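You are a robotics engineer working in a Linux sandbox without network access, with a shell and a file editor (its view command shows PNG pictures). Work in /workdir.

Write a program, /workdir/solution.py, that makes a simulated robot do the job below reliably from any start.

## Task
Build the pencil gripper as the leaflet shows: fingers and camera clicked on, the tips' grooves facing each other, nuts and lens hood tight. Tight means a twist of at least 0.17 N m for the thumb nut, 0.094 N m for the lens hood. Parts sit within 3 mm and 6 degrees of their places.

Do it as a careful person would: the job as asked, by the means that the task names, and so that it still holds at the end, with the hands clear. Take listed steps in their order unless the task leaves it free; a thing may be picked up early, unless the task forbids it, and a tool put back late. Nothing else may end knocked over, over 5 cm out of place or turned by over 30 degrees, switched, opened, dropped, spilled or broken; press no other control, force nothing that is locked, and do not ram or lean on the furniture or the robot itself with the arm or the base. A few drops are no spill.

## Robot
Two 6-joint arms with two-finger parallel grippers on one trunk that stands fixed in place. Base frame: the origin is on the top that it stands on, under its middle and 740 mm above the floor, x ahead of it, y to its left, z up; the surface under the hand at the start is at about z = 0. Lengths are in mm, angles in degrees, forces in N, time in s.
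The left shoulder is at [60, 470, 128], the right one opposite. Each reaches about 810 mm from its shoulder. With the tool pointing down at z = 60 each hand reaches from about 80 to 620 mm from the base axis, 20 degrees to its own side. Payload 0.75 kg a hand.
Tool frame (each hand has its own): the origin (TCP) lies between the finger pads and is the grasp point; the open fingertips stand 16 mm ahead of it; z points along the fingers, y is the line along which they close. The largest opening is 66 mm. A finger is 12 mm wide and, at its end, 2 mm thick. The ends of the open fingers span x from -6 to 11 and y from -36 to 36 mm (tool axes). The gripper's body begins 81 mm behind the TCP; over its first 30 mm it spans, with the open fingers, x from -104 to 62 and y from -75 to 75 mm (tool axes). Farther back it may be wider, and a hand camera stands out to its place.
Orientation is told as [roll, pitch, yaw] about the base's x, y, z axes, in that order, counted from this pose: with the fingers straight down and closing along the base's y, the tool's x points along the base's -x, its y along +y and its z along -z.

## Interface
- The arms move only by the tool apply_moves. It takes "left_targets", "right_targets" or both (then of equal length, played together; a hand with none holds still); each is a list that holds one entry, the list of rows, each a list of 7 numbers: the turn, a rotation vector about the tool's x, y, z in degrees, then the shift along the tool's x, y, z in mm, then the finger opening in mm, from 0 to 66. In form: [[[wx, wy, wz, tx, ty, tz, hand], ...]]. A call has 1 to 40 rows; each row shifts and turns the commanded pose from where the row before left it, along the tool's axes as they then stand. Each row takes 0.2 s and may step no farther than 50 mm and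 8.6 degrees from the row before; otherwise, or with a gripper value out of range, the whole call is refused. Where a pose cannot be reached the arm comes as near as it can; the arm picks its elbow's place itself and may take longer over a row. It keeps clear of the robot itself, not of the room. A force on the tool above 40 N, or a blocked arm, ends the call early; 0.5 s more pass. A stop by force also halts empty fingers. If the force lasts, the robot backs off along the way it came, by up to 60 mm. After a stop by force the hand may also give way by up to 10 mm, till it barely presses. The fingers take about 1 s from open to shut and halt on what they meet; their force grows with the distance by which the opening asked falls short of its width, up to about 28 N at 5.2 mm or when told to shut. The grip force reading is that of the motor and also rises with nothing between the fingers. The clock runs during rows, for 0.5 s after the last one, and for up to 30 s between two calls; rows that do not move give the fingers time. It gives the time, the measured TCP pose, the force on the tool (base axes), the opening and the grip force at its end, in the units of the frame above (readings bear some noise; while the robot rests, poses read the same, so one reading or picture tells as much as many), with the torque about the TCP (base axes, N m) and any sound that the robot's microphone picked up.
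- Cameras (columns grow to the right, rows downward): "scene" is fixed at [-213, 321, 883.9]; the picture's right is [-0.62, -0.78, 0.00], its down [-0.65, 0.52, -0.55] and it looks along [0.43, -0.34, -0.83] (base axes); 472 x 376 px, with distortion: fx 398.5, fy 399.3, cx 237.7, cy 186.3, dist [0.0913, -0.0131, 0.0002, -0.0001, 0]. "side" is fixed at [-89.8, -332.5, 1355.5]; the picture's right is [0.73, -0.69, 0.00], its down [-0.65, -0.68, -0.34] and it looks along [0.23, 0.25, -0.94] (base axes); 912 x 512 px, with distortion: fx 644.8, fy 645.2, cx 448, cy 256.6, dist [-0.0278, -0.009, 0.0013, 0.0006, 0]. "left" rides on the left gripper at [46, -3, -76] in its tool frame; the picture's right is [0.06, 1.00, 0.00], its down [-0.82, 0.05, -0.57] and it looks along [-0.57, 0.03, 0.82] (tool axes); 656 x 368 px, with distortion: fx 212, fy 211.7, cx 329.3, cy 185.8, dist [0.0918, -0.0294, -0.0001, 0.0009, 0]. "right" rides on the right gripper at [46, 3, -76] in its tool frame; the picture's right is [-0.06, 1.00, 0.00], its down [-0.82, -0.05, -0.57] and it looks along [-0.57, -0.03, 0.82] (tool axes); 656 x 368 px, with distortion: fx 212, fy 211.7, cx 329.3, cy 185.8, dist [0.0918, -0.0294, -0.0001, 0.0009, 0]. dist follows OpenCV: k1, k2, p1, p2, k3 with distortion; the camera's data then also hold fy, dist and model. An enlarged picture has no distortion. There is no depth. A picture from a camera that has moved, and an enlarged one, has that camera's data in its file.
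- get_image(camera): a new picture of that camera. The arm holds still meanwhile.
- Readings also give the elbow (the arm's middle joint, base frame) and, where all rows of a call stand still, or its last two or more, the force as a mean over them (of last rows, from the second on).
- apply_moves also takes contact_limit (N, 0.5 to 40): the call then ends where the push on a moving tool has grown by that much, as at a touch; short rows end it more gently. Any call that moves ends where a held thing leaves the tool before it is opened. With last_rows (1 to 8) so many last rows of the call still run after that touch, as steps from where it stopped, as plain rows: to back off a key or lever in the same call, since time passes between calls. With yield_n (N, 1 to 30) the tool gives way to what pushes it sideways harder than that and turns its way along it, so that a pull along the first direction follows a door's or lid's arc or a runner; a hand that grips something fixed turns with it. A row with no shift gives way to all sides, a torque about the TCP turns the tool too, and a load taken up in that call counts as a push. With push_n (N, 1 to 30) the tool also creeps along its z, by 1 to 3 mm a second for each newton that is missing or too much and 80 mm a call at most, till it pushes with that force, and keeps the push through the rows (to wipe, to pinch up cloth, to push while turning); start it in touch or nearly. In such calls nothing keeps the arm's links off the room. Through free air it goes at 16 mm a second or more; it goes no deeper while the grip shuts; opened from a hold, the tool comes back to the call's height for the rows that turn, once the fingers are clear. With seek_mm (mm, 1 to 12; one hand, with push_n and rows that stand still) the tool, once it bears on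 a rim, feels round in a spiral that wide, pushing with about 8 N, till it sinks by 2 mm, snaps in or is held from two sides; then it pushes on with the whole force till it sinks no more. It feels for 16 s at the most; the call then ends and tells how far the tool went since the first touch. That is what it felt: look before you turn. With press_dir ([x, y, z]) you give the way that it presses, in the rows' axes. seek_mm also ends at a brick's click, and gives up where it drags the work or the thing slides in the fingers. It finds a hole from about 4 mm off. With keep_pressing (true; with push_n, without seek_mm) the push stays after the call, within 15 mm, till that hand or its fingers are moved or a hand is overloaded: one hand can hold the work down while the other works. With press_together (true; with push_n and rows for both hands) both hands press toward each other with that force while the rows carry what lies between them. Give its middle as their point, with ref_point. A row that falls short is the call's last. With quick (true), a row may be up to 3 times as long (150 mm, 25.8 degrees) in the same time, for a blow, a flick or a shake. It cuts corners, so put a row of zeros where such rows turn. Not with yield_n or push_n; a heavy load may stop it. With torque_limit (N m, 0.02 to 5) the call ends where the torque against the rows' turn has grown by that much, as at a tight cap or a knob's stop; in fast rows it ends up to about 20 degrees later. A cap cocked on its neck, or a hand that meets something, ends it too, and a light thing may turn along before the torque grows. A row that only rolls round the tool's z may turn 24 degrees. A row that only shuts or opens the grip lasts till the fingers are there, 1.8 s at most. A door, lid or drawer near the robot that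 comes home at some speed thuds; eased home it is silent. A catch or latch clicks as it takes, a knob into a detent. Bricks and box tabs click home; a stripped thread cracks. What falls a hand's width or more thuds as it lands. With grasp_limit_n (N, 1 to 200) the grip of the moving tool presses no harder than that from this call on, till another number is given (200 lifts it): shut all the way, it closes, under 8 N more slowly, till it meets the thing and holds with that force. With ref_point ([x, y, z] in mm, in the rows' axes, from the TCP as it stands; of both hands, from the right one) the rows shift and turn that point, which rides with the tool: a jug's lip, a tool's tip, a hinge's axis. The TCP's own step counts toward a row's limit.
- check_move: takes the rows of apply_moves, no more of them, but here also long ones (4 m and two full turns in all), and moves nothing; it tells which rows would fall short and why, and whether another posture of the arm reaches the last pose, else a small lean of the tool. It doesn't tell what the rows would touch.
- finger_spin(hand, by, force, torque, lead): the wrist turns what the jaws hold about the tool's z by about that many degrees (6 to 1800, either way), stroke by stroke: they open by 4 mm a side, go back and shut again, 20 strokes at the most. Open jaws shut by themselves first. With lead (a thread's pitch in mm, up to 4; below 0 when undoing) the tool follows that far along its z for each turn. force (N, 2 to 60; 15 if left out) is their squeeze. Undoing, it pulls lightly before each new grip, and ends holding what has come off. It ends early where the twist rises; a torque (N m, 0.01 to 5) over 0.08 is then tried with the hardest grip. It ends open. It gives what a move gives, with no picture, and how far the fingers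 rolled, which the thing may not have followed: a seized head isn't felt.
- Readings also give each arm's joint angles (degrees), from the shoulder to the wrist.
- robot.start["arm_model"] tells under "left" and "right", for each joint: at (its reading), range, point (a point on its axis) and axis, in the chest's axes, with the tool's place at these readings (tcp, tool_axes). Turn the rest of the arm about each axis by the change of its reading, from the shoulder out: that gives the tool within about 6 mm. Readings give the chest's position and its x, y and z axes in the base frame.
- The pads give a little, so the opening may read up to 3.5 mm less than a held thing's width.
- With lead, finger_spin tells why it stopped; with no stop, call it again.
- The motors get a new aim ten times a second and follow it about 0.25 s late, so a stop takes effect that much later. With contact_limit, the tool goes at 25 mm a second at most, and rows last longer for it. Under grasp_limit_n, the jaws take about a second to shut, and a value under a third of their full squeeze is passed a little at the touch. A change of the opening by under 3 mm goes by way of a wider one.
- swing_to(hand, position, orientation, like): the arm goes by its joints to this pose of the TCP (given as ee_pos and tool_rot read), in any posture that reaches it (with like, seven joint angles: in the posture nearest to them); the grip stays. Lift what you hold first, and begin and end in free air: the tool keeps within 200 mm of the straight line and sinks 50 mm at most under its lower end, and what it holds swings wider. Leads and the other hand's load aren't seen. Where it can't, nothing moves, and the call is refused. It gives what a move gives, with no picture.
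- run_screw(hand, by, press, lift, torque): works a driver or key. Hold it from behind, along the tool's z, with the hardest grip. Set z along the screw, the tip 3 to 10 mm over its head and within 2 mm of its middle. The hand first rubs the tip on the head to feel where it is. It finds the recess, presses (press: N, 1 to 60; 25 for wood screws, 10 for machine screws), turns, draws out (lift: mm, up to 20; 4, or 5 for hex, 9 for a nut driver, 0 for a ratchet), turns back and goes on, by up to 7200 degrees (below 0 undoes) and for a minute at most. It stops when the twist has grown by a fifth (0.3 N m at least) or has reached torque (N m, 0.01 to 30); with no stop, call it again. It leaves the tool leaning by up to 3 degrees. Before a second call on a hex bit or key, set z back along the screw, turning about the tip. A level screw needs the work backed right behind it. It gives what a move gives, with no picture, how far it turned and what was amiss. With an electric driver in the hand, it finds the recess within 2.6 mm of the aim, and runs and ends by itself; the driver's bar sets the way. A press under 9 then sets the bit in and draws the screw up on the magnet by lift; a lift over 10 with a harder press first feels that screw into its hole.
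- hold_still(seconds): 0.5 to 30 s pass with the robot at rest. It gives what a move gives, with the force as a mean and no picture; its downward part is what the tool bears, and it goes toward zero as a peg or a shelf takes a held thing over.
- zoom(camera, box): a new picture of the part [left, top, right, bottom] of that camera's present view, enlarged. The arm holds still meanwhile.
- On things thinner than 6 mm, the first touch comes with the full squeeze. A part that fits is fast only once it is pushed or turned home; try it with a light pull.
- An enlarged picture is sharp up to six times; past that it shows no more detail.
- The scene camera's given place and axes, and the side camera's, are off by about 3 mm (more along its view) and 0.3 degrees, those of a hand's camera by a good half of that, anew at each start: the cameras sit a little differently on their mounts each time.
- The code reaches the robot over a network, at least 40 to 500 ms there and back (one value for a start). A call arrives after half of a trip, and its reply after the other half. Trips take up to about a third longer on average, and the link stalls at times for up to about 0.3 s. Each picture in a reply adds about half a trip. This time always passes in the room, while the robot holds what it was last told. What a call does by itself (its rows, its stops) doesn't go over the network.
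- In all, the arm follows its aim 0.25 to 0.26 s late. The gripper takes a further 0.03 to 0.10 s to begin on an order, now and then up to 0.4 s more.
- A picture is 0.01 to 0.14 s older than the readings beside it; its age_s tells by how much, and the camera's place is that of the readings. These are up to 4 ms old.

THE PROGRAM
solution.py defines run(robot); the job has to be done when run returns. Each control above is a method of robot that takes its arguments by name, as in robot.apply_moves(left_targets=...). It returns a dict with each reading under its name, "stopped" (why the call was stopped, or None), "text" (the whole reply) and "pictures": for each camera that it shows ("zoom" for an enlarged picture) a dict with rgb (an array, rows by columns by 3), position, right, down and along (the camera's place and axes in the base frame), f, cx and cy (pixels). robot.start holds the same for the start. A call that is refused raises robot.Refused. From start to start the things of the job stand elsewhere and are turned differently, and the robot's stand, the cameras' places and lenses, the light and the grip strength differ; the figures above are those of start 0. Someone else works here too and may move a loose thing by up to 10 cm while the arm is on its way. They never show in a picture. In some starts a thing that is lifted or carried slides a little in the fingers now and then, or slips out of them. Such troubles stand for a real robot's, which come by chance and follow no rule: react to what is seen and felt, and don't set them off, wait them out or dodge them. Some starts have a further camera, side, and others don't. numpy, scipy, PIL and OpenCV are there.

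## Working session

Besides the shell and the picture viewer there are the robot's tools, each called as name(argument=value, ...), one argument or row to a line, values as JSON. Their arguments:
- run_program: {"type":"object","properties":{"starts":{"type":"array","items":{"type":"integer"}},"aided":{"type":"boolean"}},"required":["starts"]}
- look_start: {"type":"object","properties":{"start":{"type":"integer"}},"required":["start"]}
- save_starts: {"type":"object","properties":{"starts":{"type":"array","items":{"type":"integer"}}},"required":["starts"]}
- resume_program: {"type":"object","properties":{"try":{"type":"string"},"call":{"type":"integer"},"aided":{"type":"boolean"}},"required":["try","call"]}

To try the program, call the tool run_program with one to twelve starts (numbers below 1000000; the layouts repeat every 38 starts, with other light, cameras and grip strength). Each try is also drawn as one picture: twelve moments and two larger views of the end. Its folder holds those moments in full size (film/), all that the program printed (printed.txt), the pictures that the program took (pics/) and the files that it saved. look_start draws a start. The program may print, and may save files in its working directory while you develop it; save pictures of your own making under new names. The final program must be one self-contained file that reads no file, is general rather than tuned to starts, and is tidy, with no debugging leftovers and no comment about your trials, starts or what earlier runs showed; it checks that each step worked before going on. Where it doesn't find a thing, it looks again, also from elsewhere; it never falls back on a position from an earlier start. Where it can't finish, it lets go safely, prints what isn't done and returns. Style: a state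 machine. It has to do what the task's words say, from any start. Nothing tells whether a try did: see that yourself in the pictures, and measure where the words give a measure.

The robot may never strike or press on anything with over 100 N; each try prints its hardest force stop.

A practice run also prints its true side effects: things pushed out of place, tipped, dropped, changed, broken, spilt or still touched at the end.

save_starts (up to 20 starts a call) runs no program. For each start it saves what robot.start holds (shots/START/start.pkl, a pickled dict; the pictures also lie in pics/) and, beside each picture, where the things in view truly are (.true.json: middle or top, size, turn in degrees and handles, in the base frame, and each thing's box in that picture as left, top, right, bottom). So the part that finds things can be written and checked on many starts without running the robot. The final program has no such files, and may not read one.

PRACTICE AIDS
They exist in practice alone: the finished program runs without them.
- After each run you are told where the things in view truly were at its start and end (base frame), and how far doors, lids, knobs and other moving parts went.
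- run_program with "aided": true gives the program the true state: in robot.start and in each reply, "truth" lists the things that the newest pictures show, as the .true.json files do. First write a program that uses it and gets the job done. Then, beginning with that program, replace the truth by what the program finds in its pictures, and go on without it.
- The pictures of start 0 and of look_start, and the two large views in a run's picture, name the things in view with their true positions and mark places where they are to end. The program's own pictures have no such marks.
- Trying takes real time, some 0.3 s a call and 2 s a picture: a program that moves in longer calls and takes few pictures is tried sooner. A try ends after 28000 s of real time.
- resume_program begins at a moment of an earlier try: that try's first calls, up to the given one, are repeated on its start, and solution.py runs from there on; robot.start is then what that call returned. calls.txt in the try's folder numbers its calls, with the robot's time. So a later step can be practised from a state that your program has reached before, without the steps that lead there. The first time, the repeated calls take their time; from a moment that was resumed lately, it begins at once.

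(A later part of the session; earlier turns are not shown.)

```bash
cd /workdir; ls; cp -r dev dev_028 2>/dev/null; wc -l dev/p_*.py
```

```text
dev
dev_023
dev_024
dev_025
pics
runs
shots
solution.py
start0
   283 dev/p_arm.py
   263 dev/p_find.py
    66 dev/p_frames.py
   408 dev/p_geom.py
   680 dev/p_job.py
   188 dev/p_parts.py
   294 dev/p_plan.py
   278 dev/p_sight.py
  2460 total
```

```bash
cd /workdir/dev; cat p_arm.py
```

```text
from p_frames import *

# ---------------------------------------------------------------- arms

ELBOW, FOREARM, HAND = np.array([59.55, 0, 300]), 300.0, 199.85
UPPER, CRANK = norm(ELBOW), np.arctan2(ELBOW[0], ELBOW[2])
JOINT_RANGE = np.array([[-170, -100, 12, -170, 14, -171], [170, 68, 172, 170, 123, 171]])
JOINT_LAG = np.array([[-0.15, -2.2, -0.7, -0.3, -0.35, -0.25], [0.15, -0.2, 0.15, 0.3, 0.3, 0.25]])
LAG_RANGE = np.array([0.15, 0.9, 0.6, 0.25, 0.3, 0.25])
JOINT_SCATTER = np.array([0.08, 0.17, 0.25, 0.15, 0.15, 0.15])
WIDEST = 66.0


def linkage(sign, joints):
    """The tool's pose from the shoulder, and the twist of each joint."""
    q = np.asarray(joints) * DEG
    waist = rot((0, 0, sign * q[0]))
    elbow, forearm = waist @ rot((0, q[1], 0)) @ ELBOW, waist @ rot((0, q[1] + q[2], 0))
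    wrist, rolled = elbow + FOREARM * forearm[:, 2], forearm @ rot((0, 0, sign * q[3]))
    tool = rolled @ rot((0, q[4], 0)) @ rot((0, 0, sign * q[5]))
    axes = np.array([(0, 0, sign), waist[:, 1], waist[:, 1], sign * forearm[:, 2], rolled[:, 1], sign * tool[:, 2]])
    points = np.array([np.zeros(3), np.zeros(3), elbow, wrist, wrist, wrist])
    return pose(wrist + HAND * tool[:, 2], tool), np.c_[np.cross(points, axes), axes].T


def solve_joints(sign, T):
    """The joints that bring the tool from the shoulder to a pose, or to each of many; NaN beyond the arm's length."""
    wrist = T[..., :3, 3] - HAND * T[..., :3, 2]
    span, bearing = norm(wrist), np.arctan2(wrist[..., 1], wrist[..., 0])
    span = np.where((span > 20) & (span < UPPER + FOREARM), span, np.nan)
    lift = np.arctan2(norm(wrist[..., :2]), wrist[..., 2]) - np.arccos((UPPER ** 2 + span ** 2 - FOREARM ** 2) / (2 * UPPER * span))
    bend = np.arccos((span ** 2 - UPPER ** 2 - FOREARM ** 2) / (2 * UPPER * FOREARM))
    (cb, cp), (sb, sp) = np.cos([bearing, lift + bend]), np.sin([bearing, lift + bend])
    forearm = np.array([(cb * cp, sb * cp, -sp), (-sb, cb, 0 * cb), (cb * sp, sb * sp, cp)])
    M = np.einsum('ij...,...jk->ik...', forearm, T[..., :3, :3])
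    return np.stack([sign * bearing, lift - CRANK, bend + CRANK, sign * np.arctan2(M[1, 2], M[0, 2]),
                     np.arccos(np.clip(M[2, 2], -1, 1)), sign * np.arctan2(M[2, 1], -M[2, 0])], -1) / DEG


class Links(Frame):
    """The tool from the shoulder. Its errors are the offsets of the joints' readings."""

    def __init__(self, estimate, parent, sign):
        self.sign, self.read, self.offsets = sign, np.zeros(6), np.zeros(6)
        super().__init__(estimate, parent, np.eye(4), np.diag(np.array([1.2, 1.0, 1.0, 2.0, 2.0, 4.0]) * DEG) ** 2)

    def own_motion(self):
        return adjoint(self.parent.pose()) @ self.twists

    def correct(self, twist):
        self.offsets = self.offsets + twist / DEG
        self.local, self.twists = linkage(self.sign, self.read + self.offsets)


class Arm:
    """Moves one arm to true poses, making up for the errors of its readings and the friction of its joints."""

    def __init__(self, link, estimate, side):
        self.link, self.estimate, self.side = link, estimate, side
        self.sign = 1 if side == 'right' else -1
        self.shoulder = at(60, -470 * self.sign, 128.2)
        self.stand = Frame(estimate, None, self.shoulder, spread(2.5, 0.35))
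        self.links = Links(estimate, self.stand, self.sign)
        self.tool = Frame(estimate, self.links, np.eye(4), spread(0.25, 0.07))
        self.lag, self.opening = JOINT_LAG.copy(), WIDEST
        self.update(link.robot.start)
        self.command = self.resting()
        mount = inv(self.read_pose(self.joints)) @ Picture(link.robot.start['pictures'][side]).read
        self.mount, self.camera = mount, Frame(estimate, self.tool, mount, spread([1.3, 1.3, 2.5], 0.15))
        self.last_look = self.tool.pose()

    def read_pose(self, joints):
        return self.shoulder @ linkage(self.sign, joints)[0]

    def update(self, reply):
        """Takes the readings; the pose read sharpens the rounded joint angles."""
        q = np.delete(reply[self.side + '_joint angles'], 2)
        turn = Rotation.from_euler('xyz', reply[self.side + '_tool_rot'], degrees=True).as_matrix()
        T, twists = linkage(self.sign, q)
        scale = 1 / np.r_[[0.1] * 3, [0.05 * DEG] * 3]
        J = scale[:, None] * (adjoint(inv(T)) @ twists) * DEG
        miss = scale * twist_between(self.shoulder @ T, pose(reply[self.side + '_ee_pos'], turn) @ DOWN)
        self.joints = self.links.read = q + np.linalg.solve(J.T @ J + np.eye(6) / 0.035 ** 2, J.T @ miss)
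        self.links.correct(np.zeros(6))
        self.width = reply[self.side + '_gripper_width']
        self.force = np.array(reply.get(self.side + '_mean force', reply[self.side + '_contact_force']))
        self.twist = reply[self.side + '_wrist_torque'][2]

    def age(self):
        """What a look taught about the play of the arm holds only near the pose of that look."""
        moved = twist_between(self.last_look, self.tool.pose())
        kept = np.exp(-norm(moved[:3]) / 150 - norm(moved[3:]) / (60 * DEG))
        slot, cov = self.tool.slot, self.estimate.cov
        self.tool.local = twisted(np.eye(4), kept * twist_between(np.eye(4), self.tool.local))
        cov[slot] *= kept
        cov[:, slot] *= kept
        self.tool.loosen((1 - kept ** 2) * spread(0.25, 0.07))
        self.links.loosen(np.eye(6) * (0.01 * DEG) ** 2)
        self.last_look = self.tool.pose()

    def pose(self):
        return self.tool.pose()

    def solve(self, T):
        return wrap(solve_joints(self.sign, inv(self.stand.local) @ T @ inv(self.tool.local)) - self.links.offsets)

    def joints_for(self, T):
        q = self.solve(T)
        return q if (q > JOINT_RANGE[0]).all() and (q < JOINT_RANGE[1]).all() else None

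    def pose_at(self, joints):
        return self.stand.local @ linkage(self.sign, joints + self.links.offsets)[0] @ self.tool.local

    def play(self, commands, opening=None, rest=1, **limits):
        """Commands these joint angles row by row."""
        self.opening = self.opening if opening is None else float(np.clip(opening, 0, WIDEST))
        rows = []
        for q in commands:
            goal = self.read_pose(q)
            whole = twist_between(self.command, goal)
            for left in range(int(max(norm(whole[:3]) / 48, norm(whole[3:]) / (8.3 * DEG))) + 1, 0, -1):
                step = twist_between(self.command, goal) / left
                self.command = twisted(self.command, step)
                rows.append([*map(float, step[3:] / DEG), *map(float, step[:3]), self.opening])
        return self.send(rows, rest, **limits)

    def roll(self, to, pace, **limits):
        """Turns the last joint to this angle, by so many degrees a row; the others keep their command."""
        angle = float(to - self.joints[5]) * self.sign
        count = int(abs(angle) / pace) + 1
        self.command = self.command @ at(yaw=angle)
        return self.send([[0.0, 0.0, angle / count, 0.0, 0.0, 0.0, self.opening]] * count, 1, **limits)

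    def send(self, rows, rest, **limits):
        """Tells whether the arm got through the rows. A stop, or a row that falls short, changes the commanded pose."""
        rows, short = rows + [[0.0] * 6 + [self.opening]] * rest, False
        for first in range(0, len(rows), 40):
            reply = self.link.call('apply_moves', **{self.side + '_targets': [rows[first:first + 40]]}, **limits)
            short |= 'out of reach' in reply['text']
            if reply['stopped']:
                break
        done = not reply['stopped'] and not (short and norm((self.command - self.resting())[:3, 3]) > 20)
        if reply['stopped'] and 'torque_limit' in limits:
            self.command = self.read_pose(self.joints)
        elif reply['stopped'] or short:
            self.resync()
        if 'left the tool' in reply['text']:
            raise Trouble('a part has left the hand')
        return done

    def resting(self):
        """The command under which the joints stay as they are."""
        return self.read_pose(self.joints + self.lag.mean(0))

    def follow(self, path, opening=None, rest=1, free=True, **limits):
        """Leads the joints along the path, each commanded ahead by its lag in the way that it turns.
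        In free air it learns the lag of the joints that turn to the end."""
        before, lead, commands = self.joints, self.lag.mean(0), []
        closing = path[-1] - ([before] + path)[max(0, len(path) - 3)]
        for q in path:
            turning = abs(q - before) > 0.04
            lead = np.where(turning, np.where(q > before, self.lag[1], self.lag[0]), lead)
            before = np.where(turning, q, before)
            commands.append(q + lead)
        done = self.play(commands, opening, rest, **limits)
        if done and free and rest:
            self.learn_lag(path[-1], closing * (abs(closing) > 0.3))
        return done

    def learn_lag(self, goal, ways):
        self.lag[(ways > 0).astype(int), range(6)] += 0.35 * np.clip(goal - self.joints, -0.6, 0.6) * (ways != 0)
        self.lag = np.clip(self.lag, JOINT_LAG - LAG_RANGE, JOINT_LAG + LAG_RANGE)

    def paced(self, leg, pace):
        """Rows along a leg of joint angles, eased at both ends."""
        leg = np.array(leg)
        shifts = norm(np.diff([self.pose_at(q)[:3, 3] for q in leg], axis=0))
        along = np.r_[0, np.cumsum(np.maximum(shifts / pace, abs(np.diff(leg, axis=0)).max(1) / 6) + 1e-9)]
        t = np.linspace(0, 1, int(1.3 * along[-1]) + 2)[1:]
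        t = (t - 0.6 * np.sin(2 * np.pi * t) / (2 * np.pi)) * along[-1]
        return list(np.array([np.interp(t, along, column) for column in leg.T]).T)

    def glide(self, legs, pace, **how):
        return self.follow([q for leg in legs for q in self.paced(leg, pace)], **how)

    def move(self, goal, pace, **how):
        """A short, straight move."""
        here = self.pose()
        whole = twist_between(here, goal)
        leg = [self.joints_for(twisted(here, t * whole)) for t in np.linspace(0, 1, int(norm(whole[:3]) / 8) + 2)[1:]]
        if any(q is None for q in leg):
            raise Trouble('a pose is out of reach')
        return self.glide([[self.joints] + leg], pace, **how)

    def nudge(self, steps, free=True):
        """Turns some joints by these small steps while the others rest."""
        goal = self.joints + steps
        lead = np.where(steps == 0, self.lag.mean(0), np.where(steps > 0, self.lag[1], self.lag[0]))
        done = self.play([goal + lead], rest=2)
        if done and free:
            self.learn_lag(goal, steps)
        return done

    def dip(self, depth):
        """Lowers the tool by the shoulder alone, which keeps it best in line."""
        return self.nudge(np.eye(6)[1] * depth / -self.slopes(self.pose()[:3, 3])[2, 1], free=False)

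    def miss(self, goal, point):
        """How far the tool is from the goal at a point of the goal, in the base axes."""
        now = self.pose()
        held = carry(inv(goal), point)
        return np.r_[point - carry(now, held), Rotation.from_matrix(goal[:3, :3] @ now[:3, :3].T).as_rotvec() / DEG]

    def slopes(self, point):
        """How the point and the tool move for a degree of each joint."""
        J = adjoint(pose(-point)) @ self.links.own_motion()
        return np.r_[J[:3] * DEG, J[3:]]

    def offset(self, goal, point, tolerance, above):
        """How far, in tolerances, the tool is from where a dip of above mm would bring it to the goal,
        and how a degree of each joint changes that."""
        miss, J = self.miss(goal, point), self.slopes(carry(self.pose() @ inv(goal), point))
        after_dip = np.eye(6) - np.outer(J[:, 1] / J[2, 1] * (1, 1, 0, 1, 1, 1), np.eye(6)[2])
        return (after_dip @ miss + (0, 0, above, 0, 0, 0)) / tolerance, after_dip @ J / tolerance[:, None]

    def settle(self, goal, point, tolerance, above=0.0, tries=10, free=True):
        """Nudges as few joints as will do till the tool is within the tolerance (x, y, z, and degrees about them)."""
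        miss = self.miss(goal, point)
        if norm(miss[:3]) > 25 or norm(miss[3:]) > 15:
            raise Trouble('the hand is far from its goal')
        for attempt in range(tries):
            miss, J = self.offset(goal, point, np.array(tolerance), above)
            if max(norm(miss[:2]), abs(miss[2:]).max()) < 1 + 0.6 * attempt / tries:
                return attempt
            options = []
            for choice in range(1, 64):
                used = (choice >> np.arange(6)) % 2
                A = J * used
                steps = np.linalg.solve(A.T @ A + 0.05 * np.eye(6), A.T @ miss) * used
                left = miss - A @ steps
                options.append((norm(left[:2]) ** 2 + 0.6 * (left[2:] ** 4).sum() + 0.15 * ((A * JOINT_SCATTER) ** 2).sum(), steps))
            if not self.nudge(min(options, key=lambda option: option[0])[1], free):
                raise Trouble('a move was stopped')
        return tries

    def grip(self, opening, **limits):
        """Opens or shuts the fingers while the joints rest."""
        self.play([self.joints + self.lag.mean(0)], rest=0)
        return self.play([], opening, rest=3, **limits)

    def reaches(self, T, opening):
        """Whether the robot itself lets the tool go from here to T."""
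        step = twist_between(self.command, self.read_pose(self.joints_for(T)))
        reply = self.link.call('check_move', **{self.side + '_targets': [[[*map(float, step[3:] / DEG), *map(float, step[:3]), float(opening)]]]})
        return self.side + ' hand would fall short' not in reply

    def resync(self):
        """Rows only add to the commanded pose; a swing on the spot sets it anew."""
        self.command = self.resting()
        angles = Rotation.from_matrix((self.command @ DOWN)[:3, :3]).as_euler('xyz', degrees=True)
        with contextlib.suppress(self.link.robot.Refused):
            self.link.call('swing_to', hand=self.side, position=self.command[:3, 3].tolist(), orientation=angles.tolist(),
                           like=np.insert(self.joints, 2, 0).tolist())


class Trouble(Exception):
    """A step that went wrong."""


class Link:
    """Passes calls to the robot and its readings to the arms, and counts the catches that are heard to take or let go."""

    def __init__(self, robot):
        self.robot, self.arms, self.clicks = robot, [], 0

    def call(self, name, **arguments):
        reply = getattr(self.robot, name)(**arguments)
        for arm in self.arms:
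            if arm.side + '_joint angles' in reply:
                arm.update(reply)
        sounds = reply['text'].partition('heard:')[2].partition('\n')[0]
        self.clicks += sounds.count('snap') + sounds.count('click') - sounds.count('pop')
        return reply
```

```bash
cd /workdir/dev; sed -n 1,350p p_job.py
```

```text
from p_plan import *

# ---------------------------------------------------------------- the job

PATIENCE, DOUBTS = 12, 3
ROWS, COLUMNS = (300, 420, 180, 540, 60), (-400, -230, -60, 60, 230, 400)
PITCH_RADIUS, PRESSES = 12.0, (5, 8, 11, 14, 17)
SEATED = spread([0.7, 0.7, 1.5], [1.0, 1.0, 1.5])
ASTRAY = [(SAME, spread([3, 3, 6], [5, 5, 10])), (SAME, spread([5, 5, 15], [12, 12, 10]))]


class Job:
    """The state machine. Each state is a method that returns the next one."""

    def __init__(self, robot):
        self.cell = Cell(robot)
        self.base, self.mounted, self.errand = None, {}, None
        self.begin_step()

    def run(self):
        state = self.survey
        while state is not None:
            try:
                state = state()
            except (Trouble, self.cell.link.robot.Refused) as trouble:
                state = self.recover(trouble)

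    # ---- what is known

    def begin_step(self):
        self.troubles, self.failures, self.shunned, self.refuted = 0, 0, [], []
        self.lost, self.last_seen, self.clicks = None, np.array([ROWS[0], 0.0]), self.cell.link.clicks
        self.fastened = self.on_thread = self.suspect = False

    def remaining(self):
        return [step for step in STEPS if step not in self.mounted]

    @property
    def step(self):
        return self.remaining()[0]

    def needed(self, kind):
        return 1 if kind is BASE else sum(step.kind is kind for step in self.remaining())

    def loose(self, kind):
        return [thing for thing in self.cell.lying() if thing.kind is kind]

    def lacking(self, kind):
        return len(self.loose(kind)) < self.needed(kind)

    def wanted(self):
        """The kind that has to be found before the job goes on, if any."""
        return next((kind for kind in (BASE, self.lost, self.step.kind) if kind and self.lacking(kind)), None)

    def unsure(self):
        return [kind for kind in KINDS if sum(thing.score > SURE for thing in self.loose(kind)) < self.needed(kind)]

    def forget(self, part):
        self.lost, self.last_seen = part.kind, part.middle()[:2]
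        self.refuted.append((part.kind, self.last_seen))
        self.cell.things.remove(part)
        part.held = False

    def was_refuted(self, kind, place):
        return sum(other is kind and norm(old - place[:2]) < 15 for other, old in self.refuted) >= DOUBTS

    def prune(self):
        """Keeps the best sightings of each kind, but no poor one that was refuted or lies on the leaflet.
        What lies far from the base is likely to belong to other work."""
        def credit(thing):
            distance = min((norm(thing.middle() - base.middle()) for base in self.loose(BASE)), default=0)
            return thing.score - max(0, distance - 460) / 300

        for kind in KINDS:
            things = sorted(self.loose(kind), key=credit, reverse=True)
            kept = [thing for thing in things if credit(thing) > SURE or credit(thing) > FOUND and (thing.propped or not (
                self.cell.ground.walled(thing.middle()) or self.was_refuted(kind, thing.middle())))]
            self.cell.things = [thing for thing in self.cell.things if thing not in things or thing in kept[:self.needed(kind)]]

    def seat(self):
        """Where the part of this step belongs, going by how the parts that take it have come to sit."""
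        step = self.step
        seat = step.seat
        if step.on is not None:
            mouth = at(*step.lead[:2], step.entry)
            found = self.mounted[STEPS[step.on]].local @ inv(STEPS[step.on].seat) @ seat @ mouth
            seat = at(*found[:2, 3], seat[2, 3] + step.entry, yaw_of(seat if step.kind is PINION else found)) @ inv(mouth)
        if step.kind is JAW:
            pinion = next(part for part in self.mounted.values() if part.kind is PINION).local
            seat = seat @ at(x=(inv(seat) @ pinion)[0, 3] - PITCH_RADIUS * wrap(yaw_of(pinion), 30) * DEG)
        return self.base.pose() @ seat

    def place(self):
        """Where the errand's part is to end."""
        return (self.seat() if self.errand.spot is None else self.errand.spot) @ self.errand.put.turn

    def target(self, height):
        """The tool's pose that has the held part this high over its place."""
        return raised(self.place(), height) @ inv(self.errand.part.local)

    def height(self):
        lead = self.step.lead
        return carry(self.errand.part.pose(), lead)[2] - carry(self.place(), lead)[2]

    def plan(self, parts, hold=None):
        """Makes the best errand for one of the parts the present one: to its seat if it is its turn, else out of the way."""
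        errands = []
        for part in parts:
            planner = Planner(self.cell, self.shunned, part, hold)
            errands.append(planner.to_seat(self.step, self.seat(), 10 * self.suspect) if part.kind is self.step.kind else planner.out_of_the_way())
        errands = sorted(filter(None, errands), key=lambda errand: errand.cost - 20 * errand.part.propped)
        if errands:
            self.errand = errands[0]
        return bool(errands)

    def neighbours(self, parts):
        """The loose parts that may be in the fingers' way to these, the nearest first."""
        points = np.concatenate([carry(part.pose(), lattice(part.kind.low, part.kind.high, 8)) for part in parts])
        gaps = {thing: cdist(thing.corners()[:, :2], points[:, :2]).min()
                for thing in self.cell.lying() if thing not in parts and thing is not self.base and not thing.resting}
        return sorted((thing for thing in gaps if gaps[thing] < 45), key=gaps.get)

    # ---- getting about

    def travel(self, arm, T, opening=None, room=0.0):
        """Takes the hand through free air to the pose, or as near as the arm's length allows. What it holds is carried low."""
        goal = joints_near(arm, T)
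        if goal is None:
            raise Trouble('a pose is out of reach')
        points, gap, slope = [hand_points(arm.width), hand_points(arm.width if opening is None else opening)], 18, 0.2
        for load in (thing for thing in self.cell.things if thing.held and thing.parent is arm.tool):
            points.append(carry(load.local, lattice(load.kind.low, load.kind.high, 8)))
            gap, slope = 14 + 0.12 * load.kind.radius, 0.8
        legs = route(arm, goal, terrain_of(self.cell), np.concatenate(points), gap + room, slope)
        if not (arm.glide(legs, 28, opening=opening, rest=2) if legs else arm.play([], opening, rest=3)):
            raise Trouble('a move was stopped')
        arm.resync()

    def rise(self, arm, height):
        if not arm.glide([[arm.joints] + upright_leg(arm, arm.pose(), height)], 8):
            raise Trouble('the way up was stopped')

    def park(self, *arms):
        for arm in arms:
            home = at(380, -440 * arm.sign, 285) @ DOWN
            if norm(arm.pose()[:3, 3] - home[:3, 3]) > 30:
                self.travel(arm, home)

    def clear_for(self, arm):
        self.park(*(other for other in self.cell.arms if other is not arm))

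    def watch(self, arm, spot, distance, **how):
        """Brings the arm's camera over the spot, if it can."""
        T = viewpoint(arm, np.array(spot), distance, terrain_of(self.cell), **how)
        if T is not None:
            self.clear_for(arm)
            self.travel(arm, T, WIDEST)
        return T is not None

    def nearest_arm(self, spot):
        return self.cell.arms[int(spot[1] < 0)]

    # ---- finding the parts

    def survey(self):
        """Both hands pass over their sides of the table."""
        cell, views = self.cell, []
        for arm in cell.arms:
            arm.eye.see_fingers()
            self.travel(arm, raised(arm.pose(), max(0, 285 - arm.pose()[2, 3])))
        for arm in cell.arms:
            for x in ROWS:
                if self.watch(arm, (x, -230 * arm.sign, 0), 380, lowest=275):
                    views.append((arm, arm.joints, arm.eye.panorama()))
                    see_again(arm.eye, views[-1][2])
                    scan(arm.eye, views[-1][2], self.unsure())
        self.prune()
        for arm, joints, picture in views:
            cell.ground.mark(arm.eye, picture, arm.pose_at(joints) @ arm.camera.local @ picture.turn)
        self.prune()
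        return self.choose

    def search(self):
        """Looks for what is needed next, however it lies: where it was last seen, on the base, and then all over the table."""
        kind, (x, y) = self.wanted(), self.last_seen
        spots = [(x, y), *(base.middle()[:2] for base in self.loose(BASE)), (x - 110, y), (x + 110, y)]
        spots += sorted(itertools.product((0, *ROWS, 620), COLUMNS), key=lambda spot: norm((spot - self.last_seen) * (1, 0.4)))
        for x, y in spots:
            arm = self.nearest_arm((x, y))
            if self.watch(arm, (x, -arm.sign * np.clip(abs(y), 60, 400), 0), 380, lowest=275):
                picture = arm.eye.panorama()
                moved = [thing for thing in see_again(arm.eye, picture) if thing is not self.base]
                for thing in moved:
                    thing.score = min(thing.score, CLEAR)
                tipped = [kind, *(thing.kind for thing in moved)]
                scan(arm.eye, picture, [each for each in KINDS if each in tipped or self.lacking(each)], tipped)
                self.prune()
                camera = arm.eye.place(picture)
                self.cell.ground.mark(arm.eye, picture, camera)
                if self.base and kind in self.unsure():
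                    self.look_closer(arm, picture, kind)
                    self.cell.ground.mark(arm.eye, picture, camera)
                if not self.lacking(kind):
                    return self.choose
        self.troubles, self.refuted, self.lost = self.troubles + PATIENCE // 2, [], None
        raise Trouble(f'the {kind.name} was not found')

    def look_closer(self, arm, picture, kind):
        """Studies the doubtful sightings of the part, and the places where it may be lying on other things."""
        doubtful = [thing for thing in self.loose(kind) if thing.score <= SURE and arm.eye.in_view(picture, thing) > 0]
        self.cell.things = [thing for thing in self.cell.things if thing not in doubtful]
        terrain = terrain_of(self.cell, known_only=True)
        guesses = [(thing.score, thing.pose()) for thing in doubtful]
        guesses += [(each.score, each.T) for each in propped_guesses(arm.eye, picture, kind, terrain)]
        for _, T in sorted(guesses, key=lambda guess: -guess[0]):
            middle = carry(T, kind.centre)
            if (kind in self.unsure() and norm(middle - self.base.middle()) < 520 and not self.was_refuted(kind, middle)
                    and self.watch(arm, middle, 210) and not study(arm.eye, kind, T, terrain)):
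                self.refuted += [(kind, middle[:2])] * DOUBTS
        self.prune()

    def calibrate(self):
        """Each hand looks at the base from two sides, which shows how its arm's readings err."""
        base = self.loose(BASE)[0]
        guesses = [(at(yaw=180), on_table(base.pose(), 5, 3))]
        for arm in self.cell.arms[::-1]:
            for yaw, distance in ((0, 240), (90 * arm.sign, 200)):
                if self.watch(arm, carry(base.pose(), (0, 0, 40)), distance, yaw=yaw):
                    picture = arm.eye.aim(base.corners(), 20)
                    if not arm.eye.see(picture, base, fit=arm.eye.refit(picture, base, guesses)):
                        self.forget(base)
                        raise Trouble('the base is not where it seemed to be')
        self.base = base
        return self.choose

    # ---- taking a part

    def choose(self):
        self.errand = None
        if not self.remaining() or self.troubles > PATIENCE:
            return self.finish
        if self.base is None and not self.lacking(BASE):
            return self.calibrate
        if self.wanted():
            return self.search
        if self.suspect:
            return self.inspect
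        parts = self.loose(self.step.kind)
        if self.plan(parts) or any(self.plan([thing]) for thing in self.neighbours(parts)):
            return self.approach
        for part in parts:
            self.forget(part)
        self.troubles += 2
        raise Trouble(f'no way was found to take the {self.step.kind.name} to its seat')

    def approach(self):
        """Looks at the part from close by, till the hand is over the place where it is best taken."""
        for _ in range(6):
            arm, part, aim = self.errand.arm, self.errand.part, self.errand.grasp_pose()
            self.clear_for(arm)
            self.travel(arm, raised(aim, 45), WIDEST)
            if not confirm(arm.eye, part):
                self.forget(part)
                raise Trouble(f'the {part.kind.name} is not where it was')
            if not self.plan([part]):
                break
            if self.errand.arm is arm and nearness(aim, self.errand.grasp_pose()) > 0.4:
                if arm.reaches(self.errand.grasp_pose(), self.errand.take.opening):
                    return self.grasp
                self.shunned += [(arm, self.errand.grasp_pose())] * 2
                self.plan([part])
        self.shunned.append((arm, aim))
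        raise Trouble(f'the hand does not get to the {part.kind.name}')

    def grasp(self):
        errand = self.errand
        arm, part, tool = errand.arm, errand.part, errand.grasp_pose()
        along_pads = unit(np.cross(tool[:3, 1], np.cross((0, 0, 1), tool[:3, 1])))
        down = upright_leg(arm, pose(-5 * along_pads) @ tool, 45, along_pads)[::-1]
        if not (arm.glide([[arm.joints, down[0]]], 8, opening=errand.take.opening, rest=3) and arm.glide([down], 8)):
            raise Trouble(f'the way down to the {part.kind.name} was stopped')
        arm.settle(tool, carry(tool, (0, 0, 16)), (1.0, 1.0, 1.2, 2, 2, 2), tries=6)
        arm.grip(0)
        if not self.grip_fits():
            self.shunned.append((arm, tool))
            raise Trouble(f'the grip on the {part.kind.name} is not as wide as it should be')
        self.cell.take_up(part, arm, errand.take.turn, errand.hold.tool)
        if part.propped and part.kind is self.step.kind and self.has_entered():
            return self.insert
        self.rise(arm, 22)
        return self.review

    def has_entered(self):
        """Whether the held part is already on its way into its seat, and at the first try; if so the errand ends there."""
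        step, errand = self.step, self.errand
        turn = min(step.kind.turns, key=lambda turn: norm(twist_between(self.seat() @ turn, errand.part.pose())[3:]))
        off = twist_between(self.seat() @ turn, errand.part.pose())
        if step.kind.threaded or self.failures or norm(off[:2]) > 4 or off[2] > step.entry - 3 or norm(off[3:]) > 15 * DEG:
            return False
        errand.spot, errand.put = None, Stance(0, turn, errand.take.opening)
        return True

    def holding(self):
        self.errand.arm.grip(0)
        return self.errand.arm.width > 1.5

    def grip_fits(self):
        """Whether the fingers are as far apart as the hold asks; the pads give a little."""
        return -4.5 < self.errand.arm.width - self.errand.hold.width < 1.5

    def sight(self, margin, swings=()):
        """Looks at the held part, which may have slid between the pads, or swung by one of these angles."""
        eye, part = self.errand.arm.eye, self.errand.part
        picture = eye.aim(part.corners(), margin)
        part.loosen(in_hand(part, 0.15, 0.4))
        if eye.strays(picture, part) > 2:
            part.loosen(in_hand(part, 4, 10))
        swings = [(about(inv(part.local) @ PADS, pitched(angle)), in_hand(part, 8, 25)) for angle in swings]
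        if not eye.see(picture, part, fit=eye.refit(picture, part, [(SAME, in_hand(part, 4, 10))], swings)):
            raise Trouble(f'the {part.kind.name} is not seen in the hand')
        return picture

    def sight_seat(self, margin, moved=0.1):
        """Looks at the held part and at what takes it, which may have moved by this share of its freedom to slide or turn."""
        eye, picture = self.errand.arm.eye, self.sight(margin)
        steps = [step for step in STEPS if step in self.mounted and step.kind in PLATES][-1:]
        steps += [step for index, step in enumerate(STEPS) if index == self.step.on or self.step.kind is JAW and step.kind is PINION]
        eye.see(picture, self.base, 0.5)
        for step in dict.fromkeys(steps):
            part = self.mounted[step]
            part.loosen(moved * step.free)
            eye.see(picture, part, 0.5, eye.refit(picture, part, [], [(SAME, 3 * step.free + SEATED)] if step.free.any() else []))

    def has_slid(self):
        slid = twist_between(self.errand.hold.tool, inv(self.errand.part.local))
        return norm(slid[:3]) > 3 or norm(slid[3:]) > 4 * DEG

    def review(self):
        self.sight(15, (0, 60, -60, 120, -120, 180))
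        return self.rethink if self.has_slid() else self.carry

    def rethink(self):
        """Plans anew with the part as it now sits in the hand."""
        part = self.errand.part
        return self.carry if self.plan([part], Hold(inv(part.local), self.errand.hold.width, 0)) else self.lay_aside

    def carry(self):
        """Brings the part over its place. It hides a tenon under it, so one that can slide is looked at from aside first."""
        errand, step = self.errand, self.step
        if errand.put is None:
```

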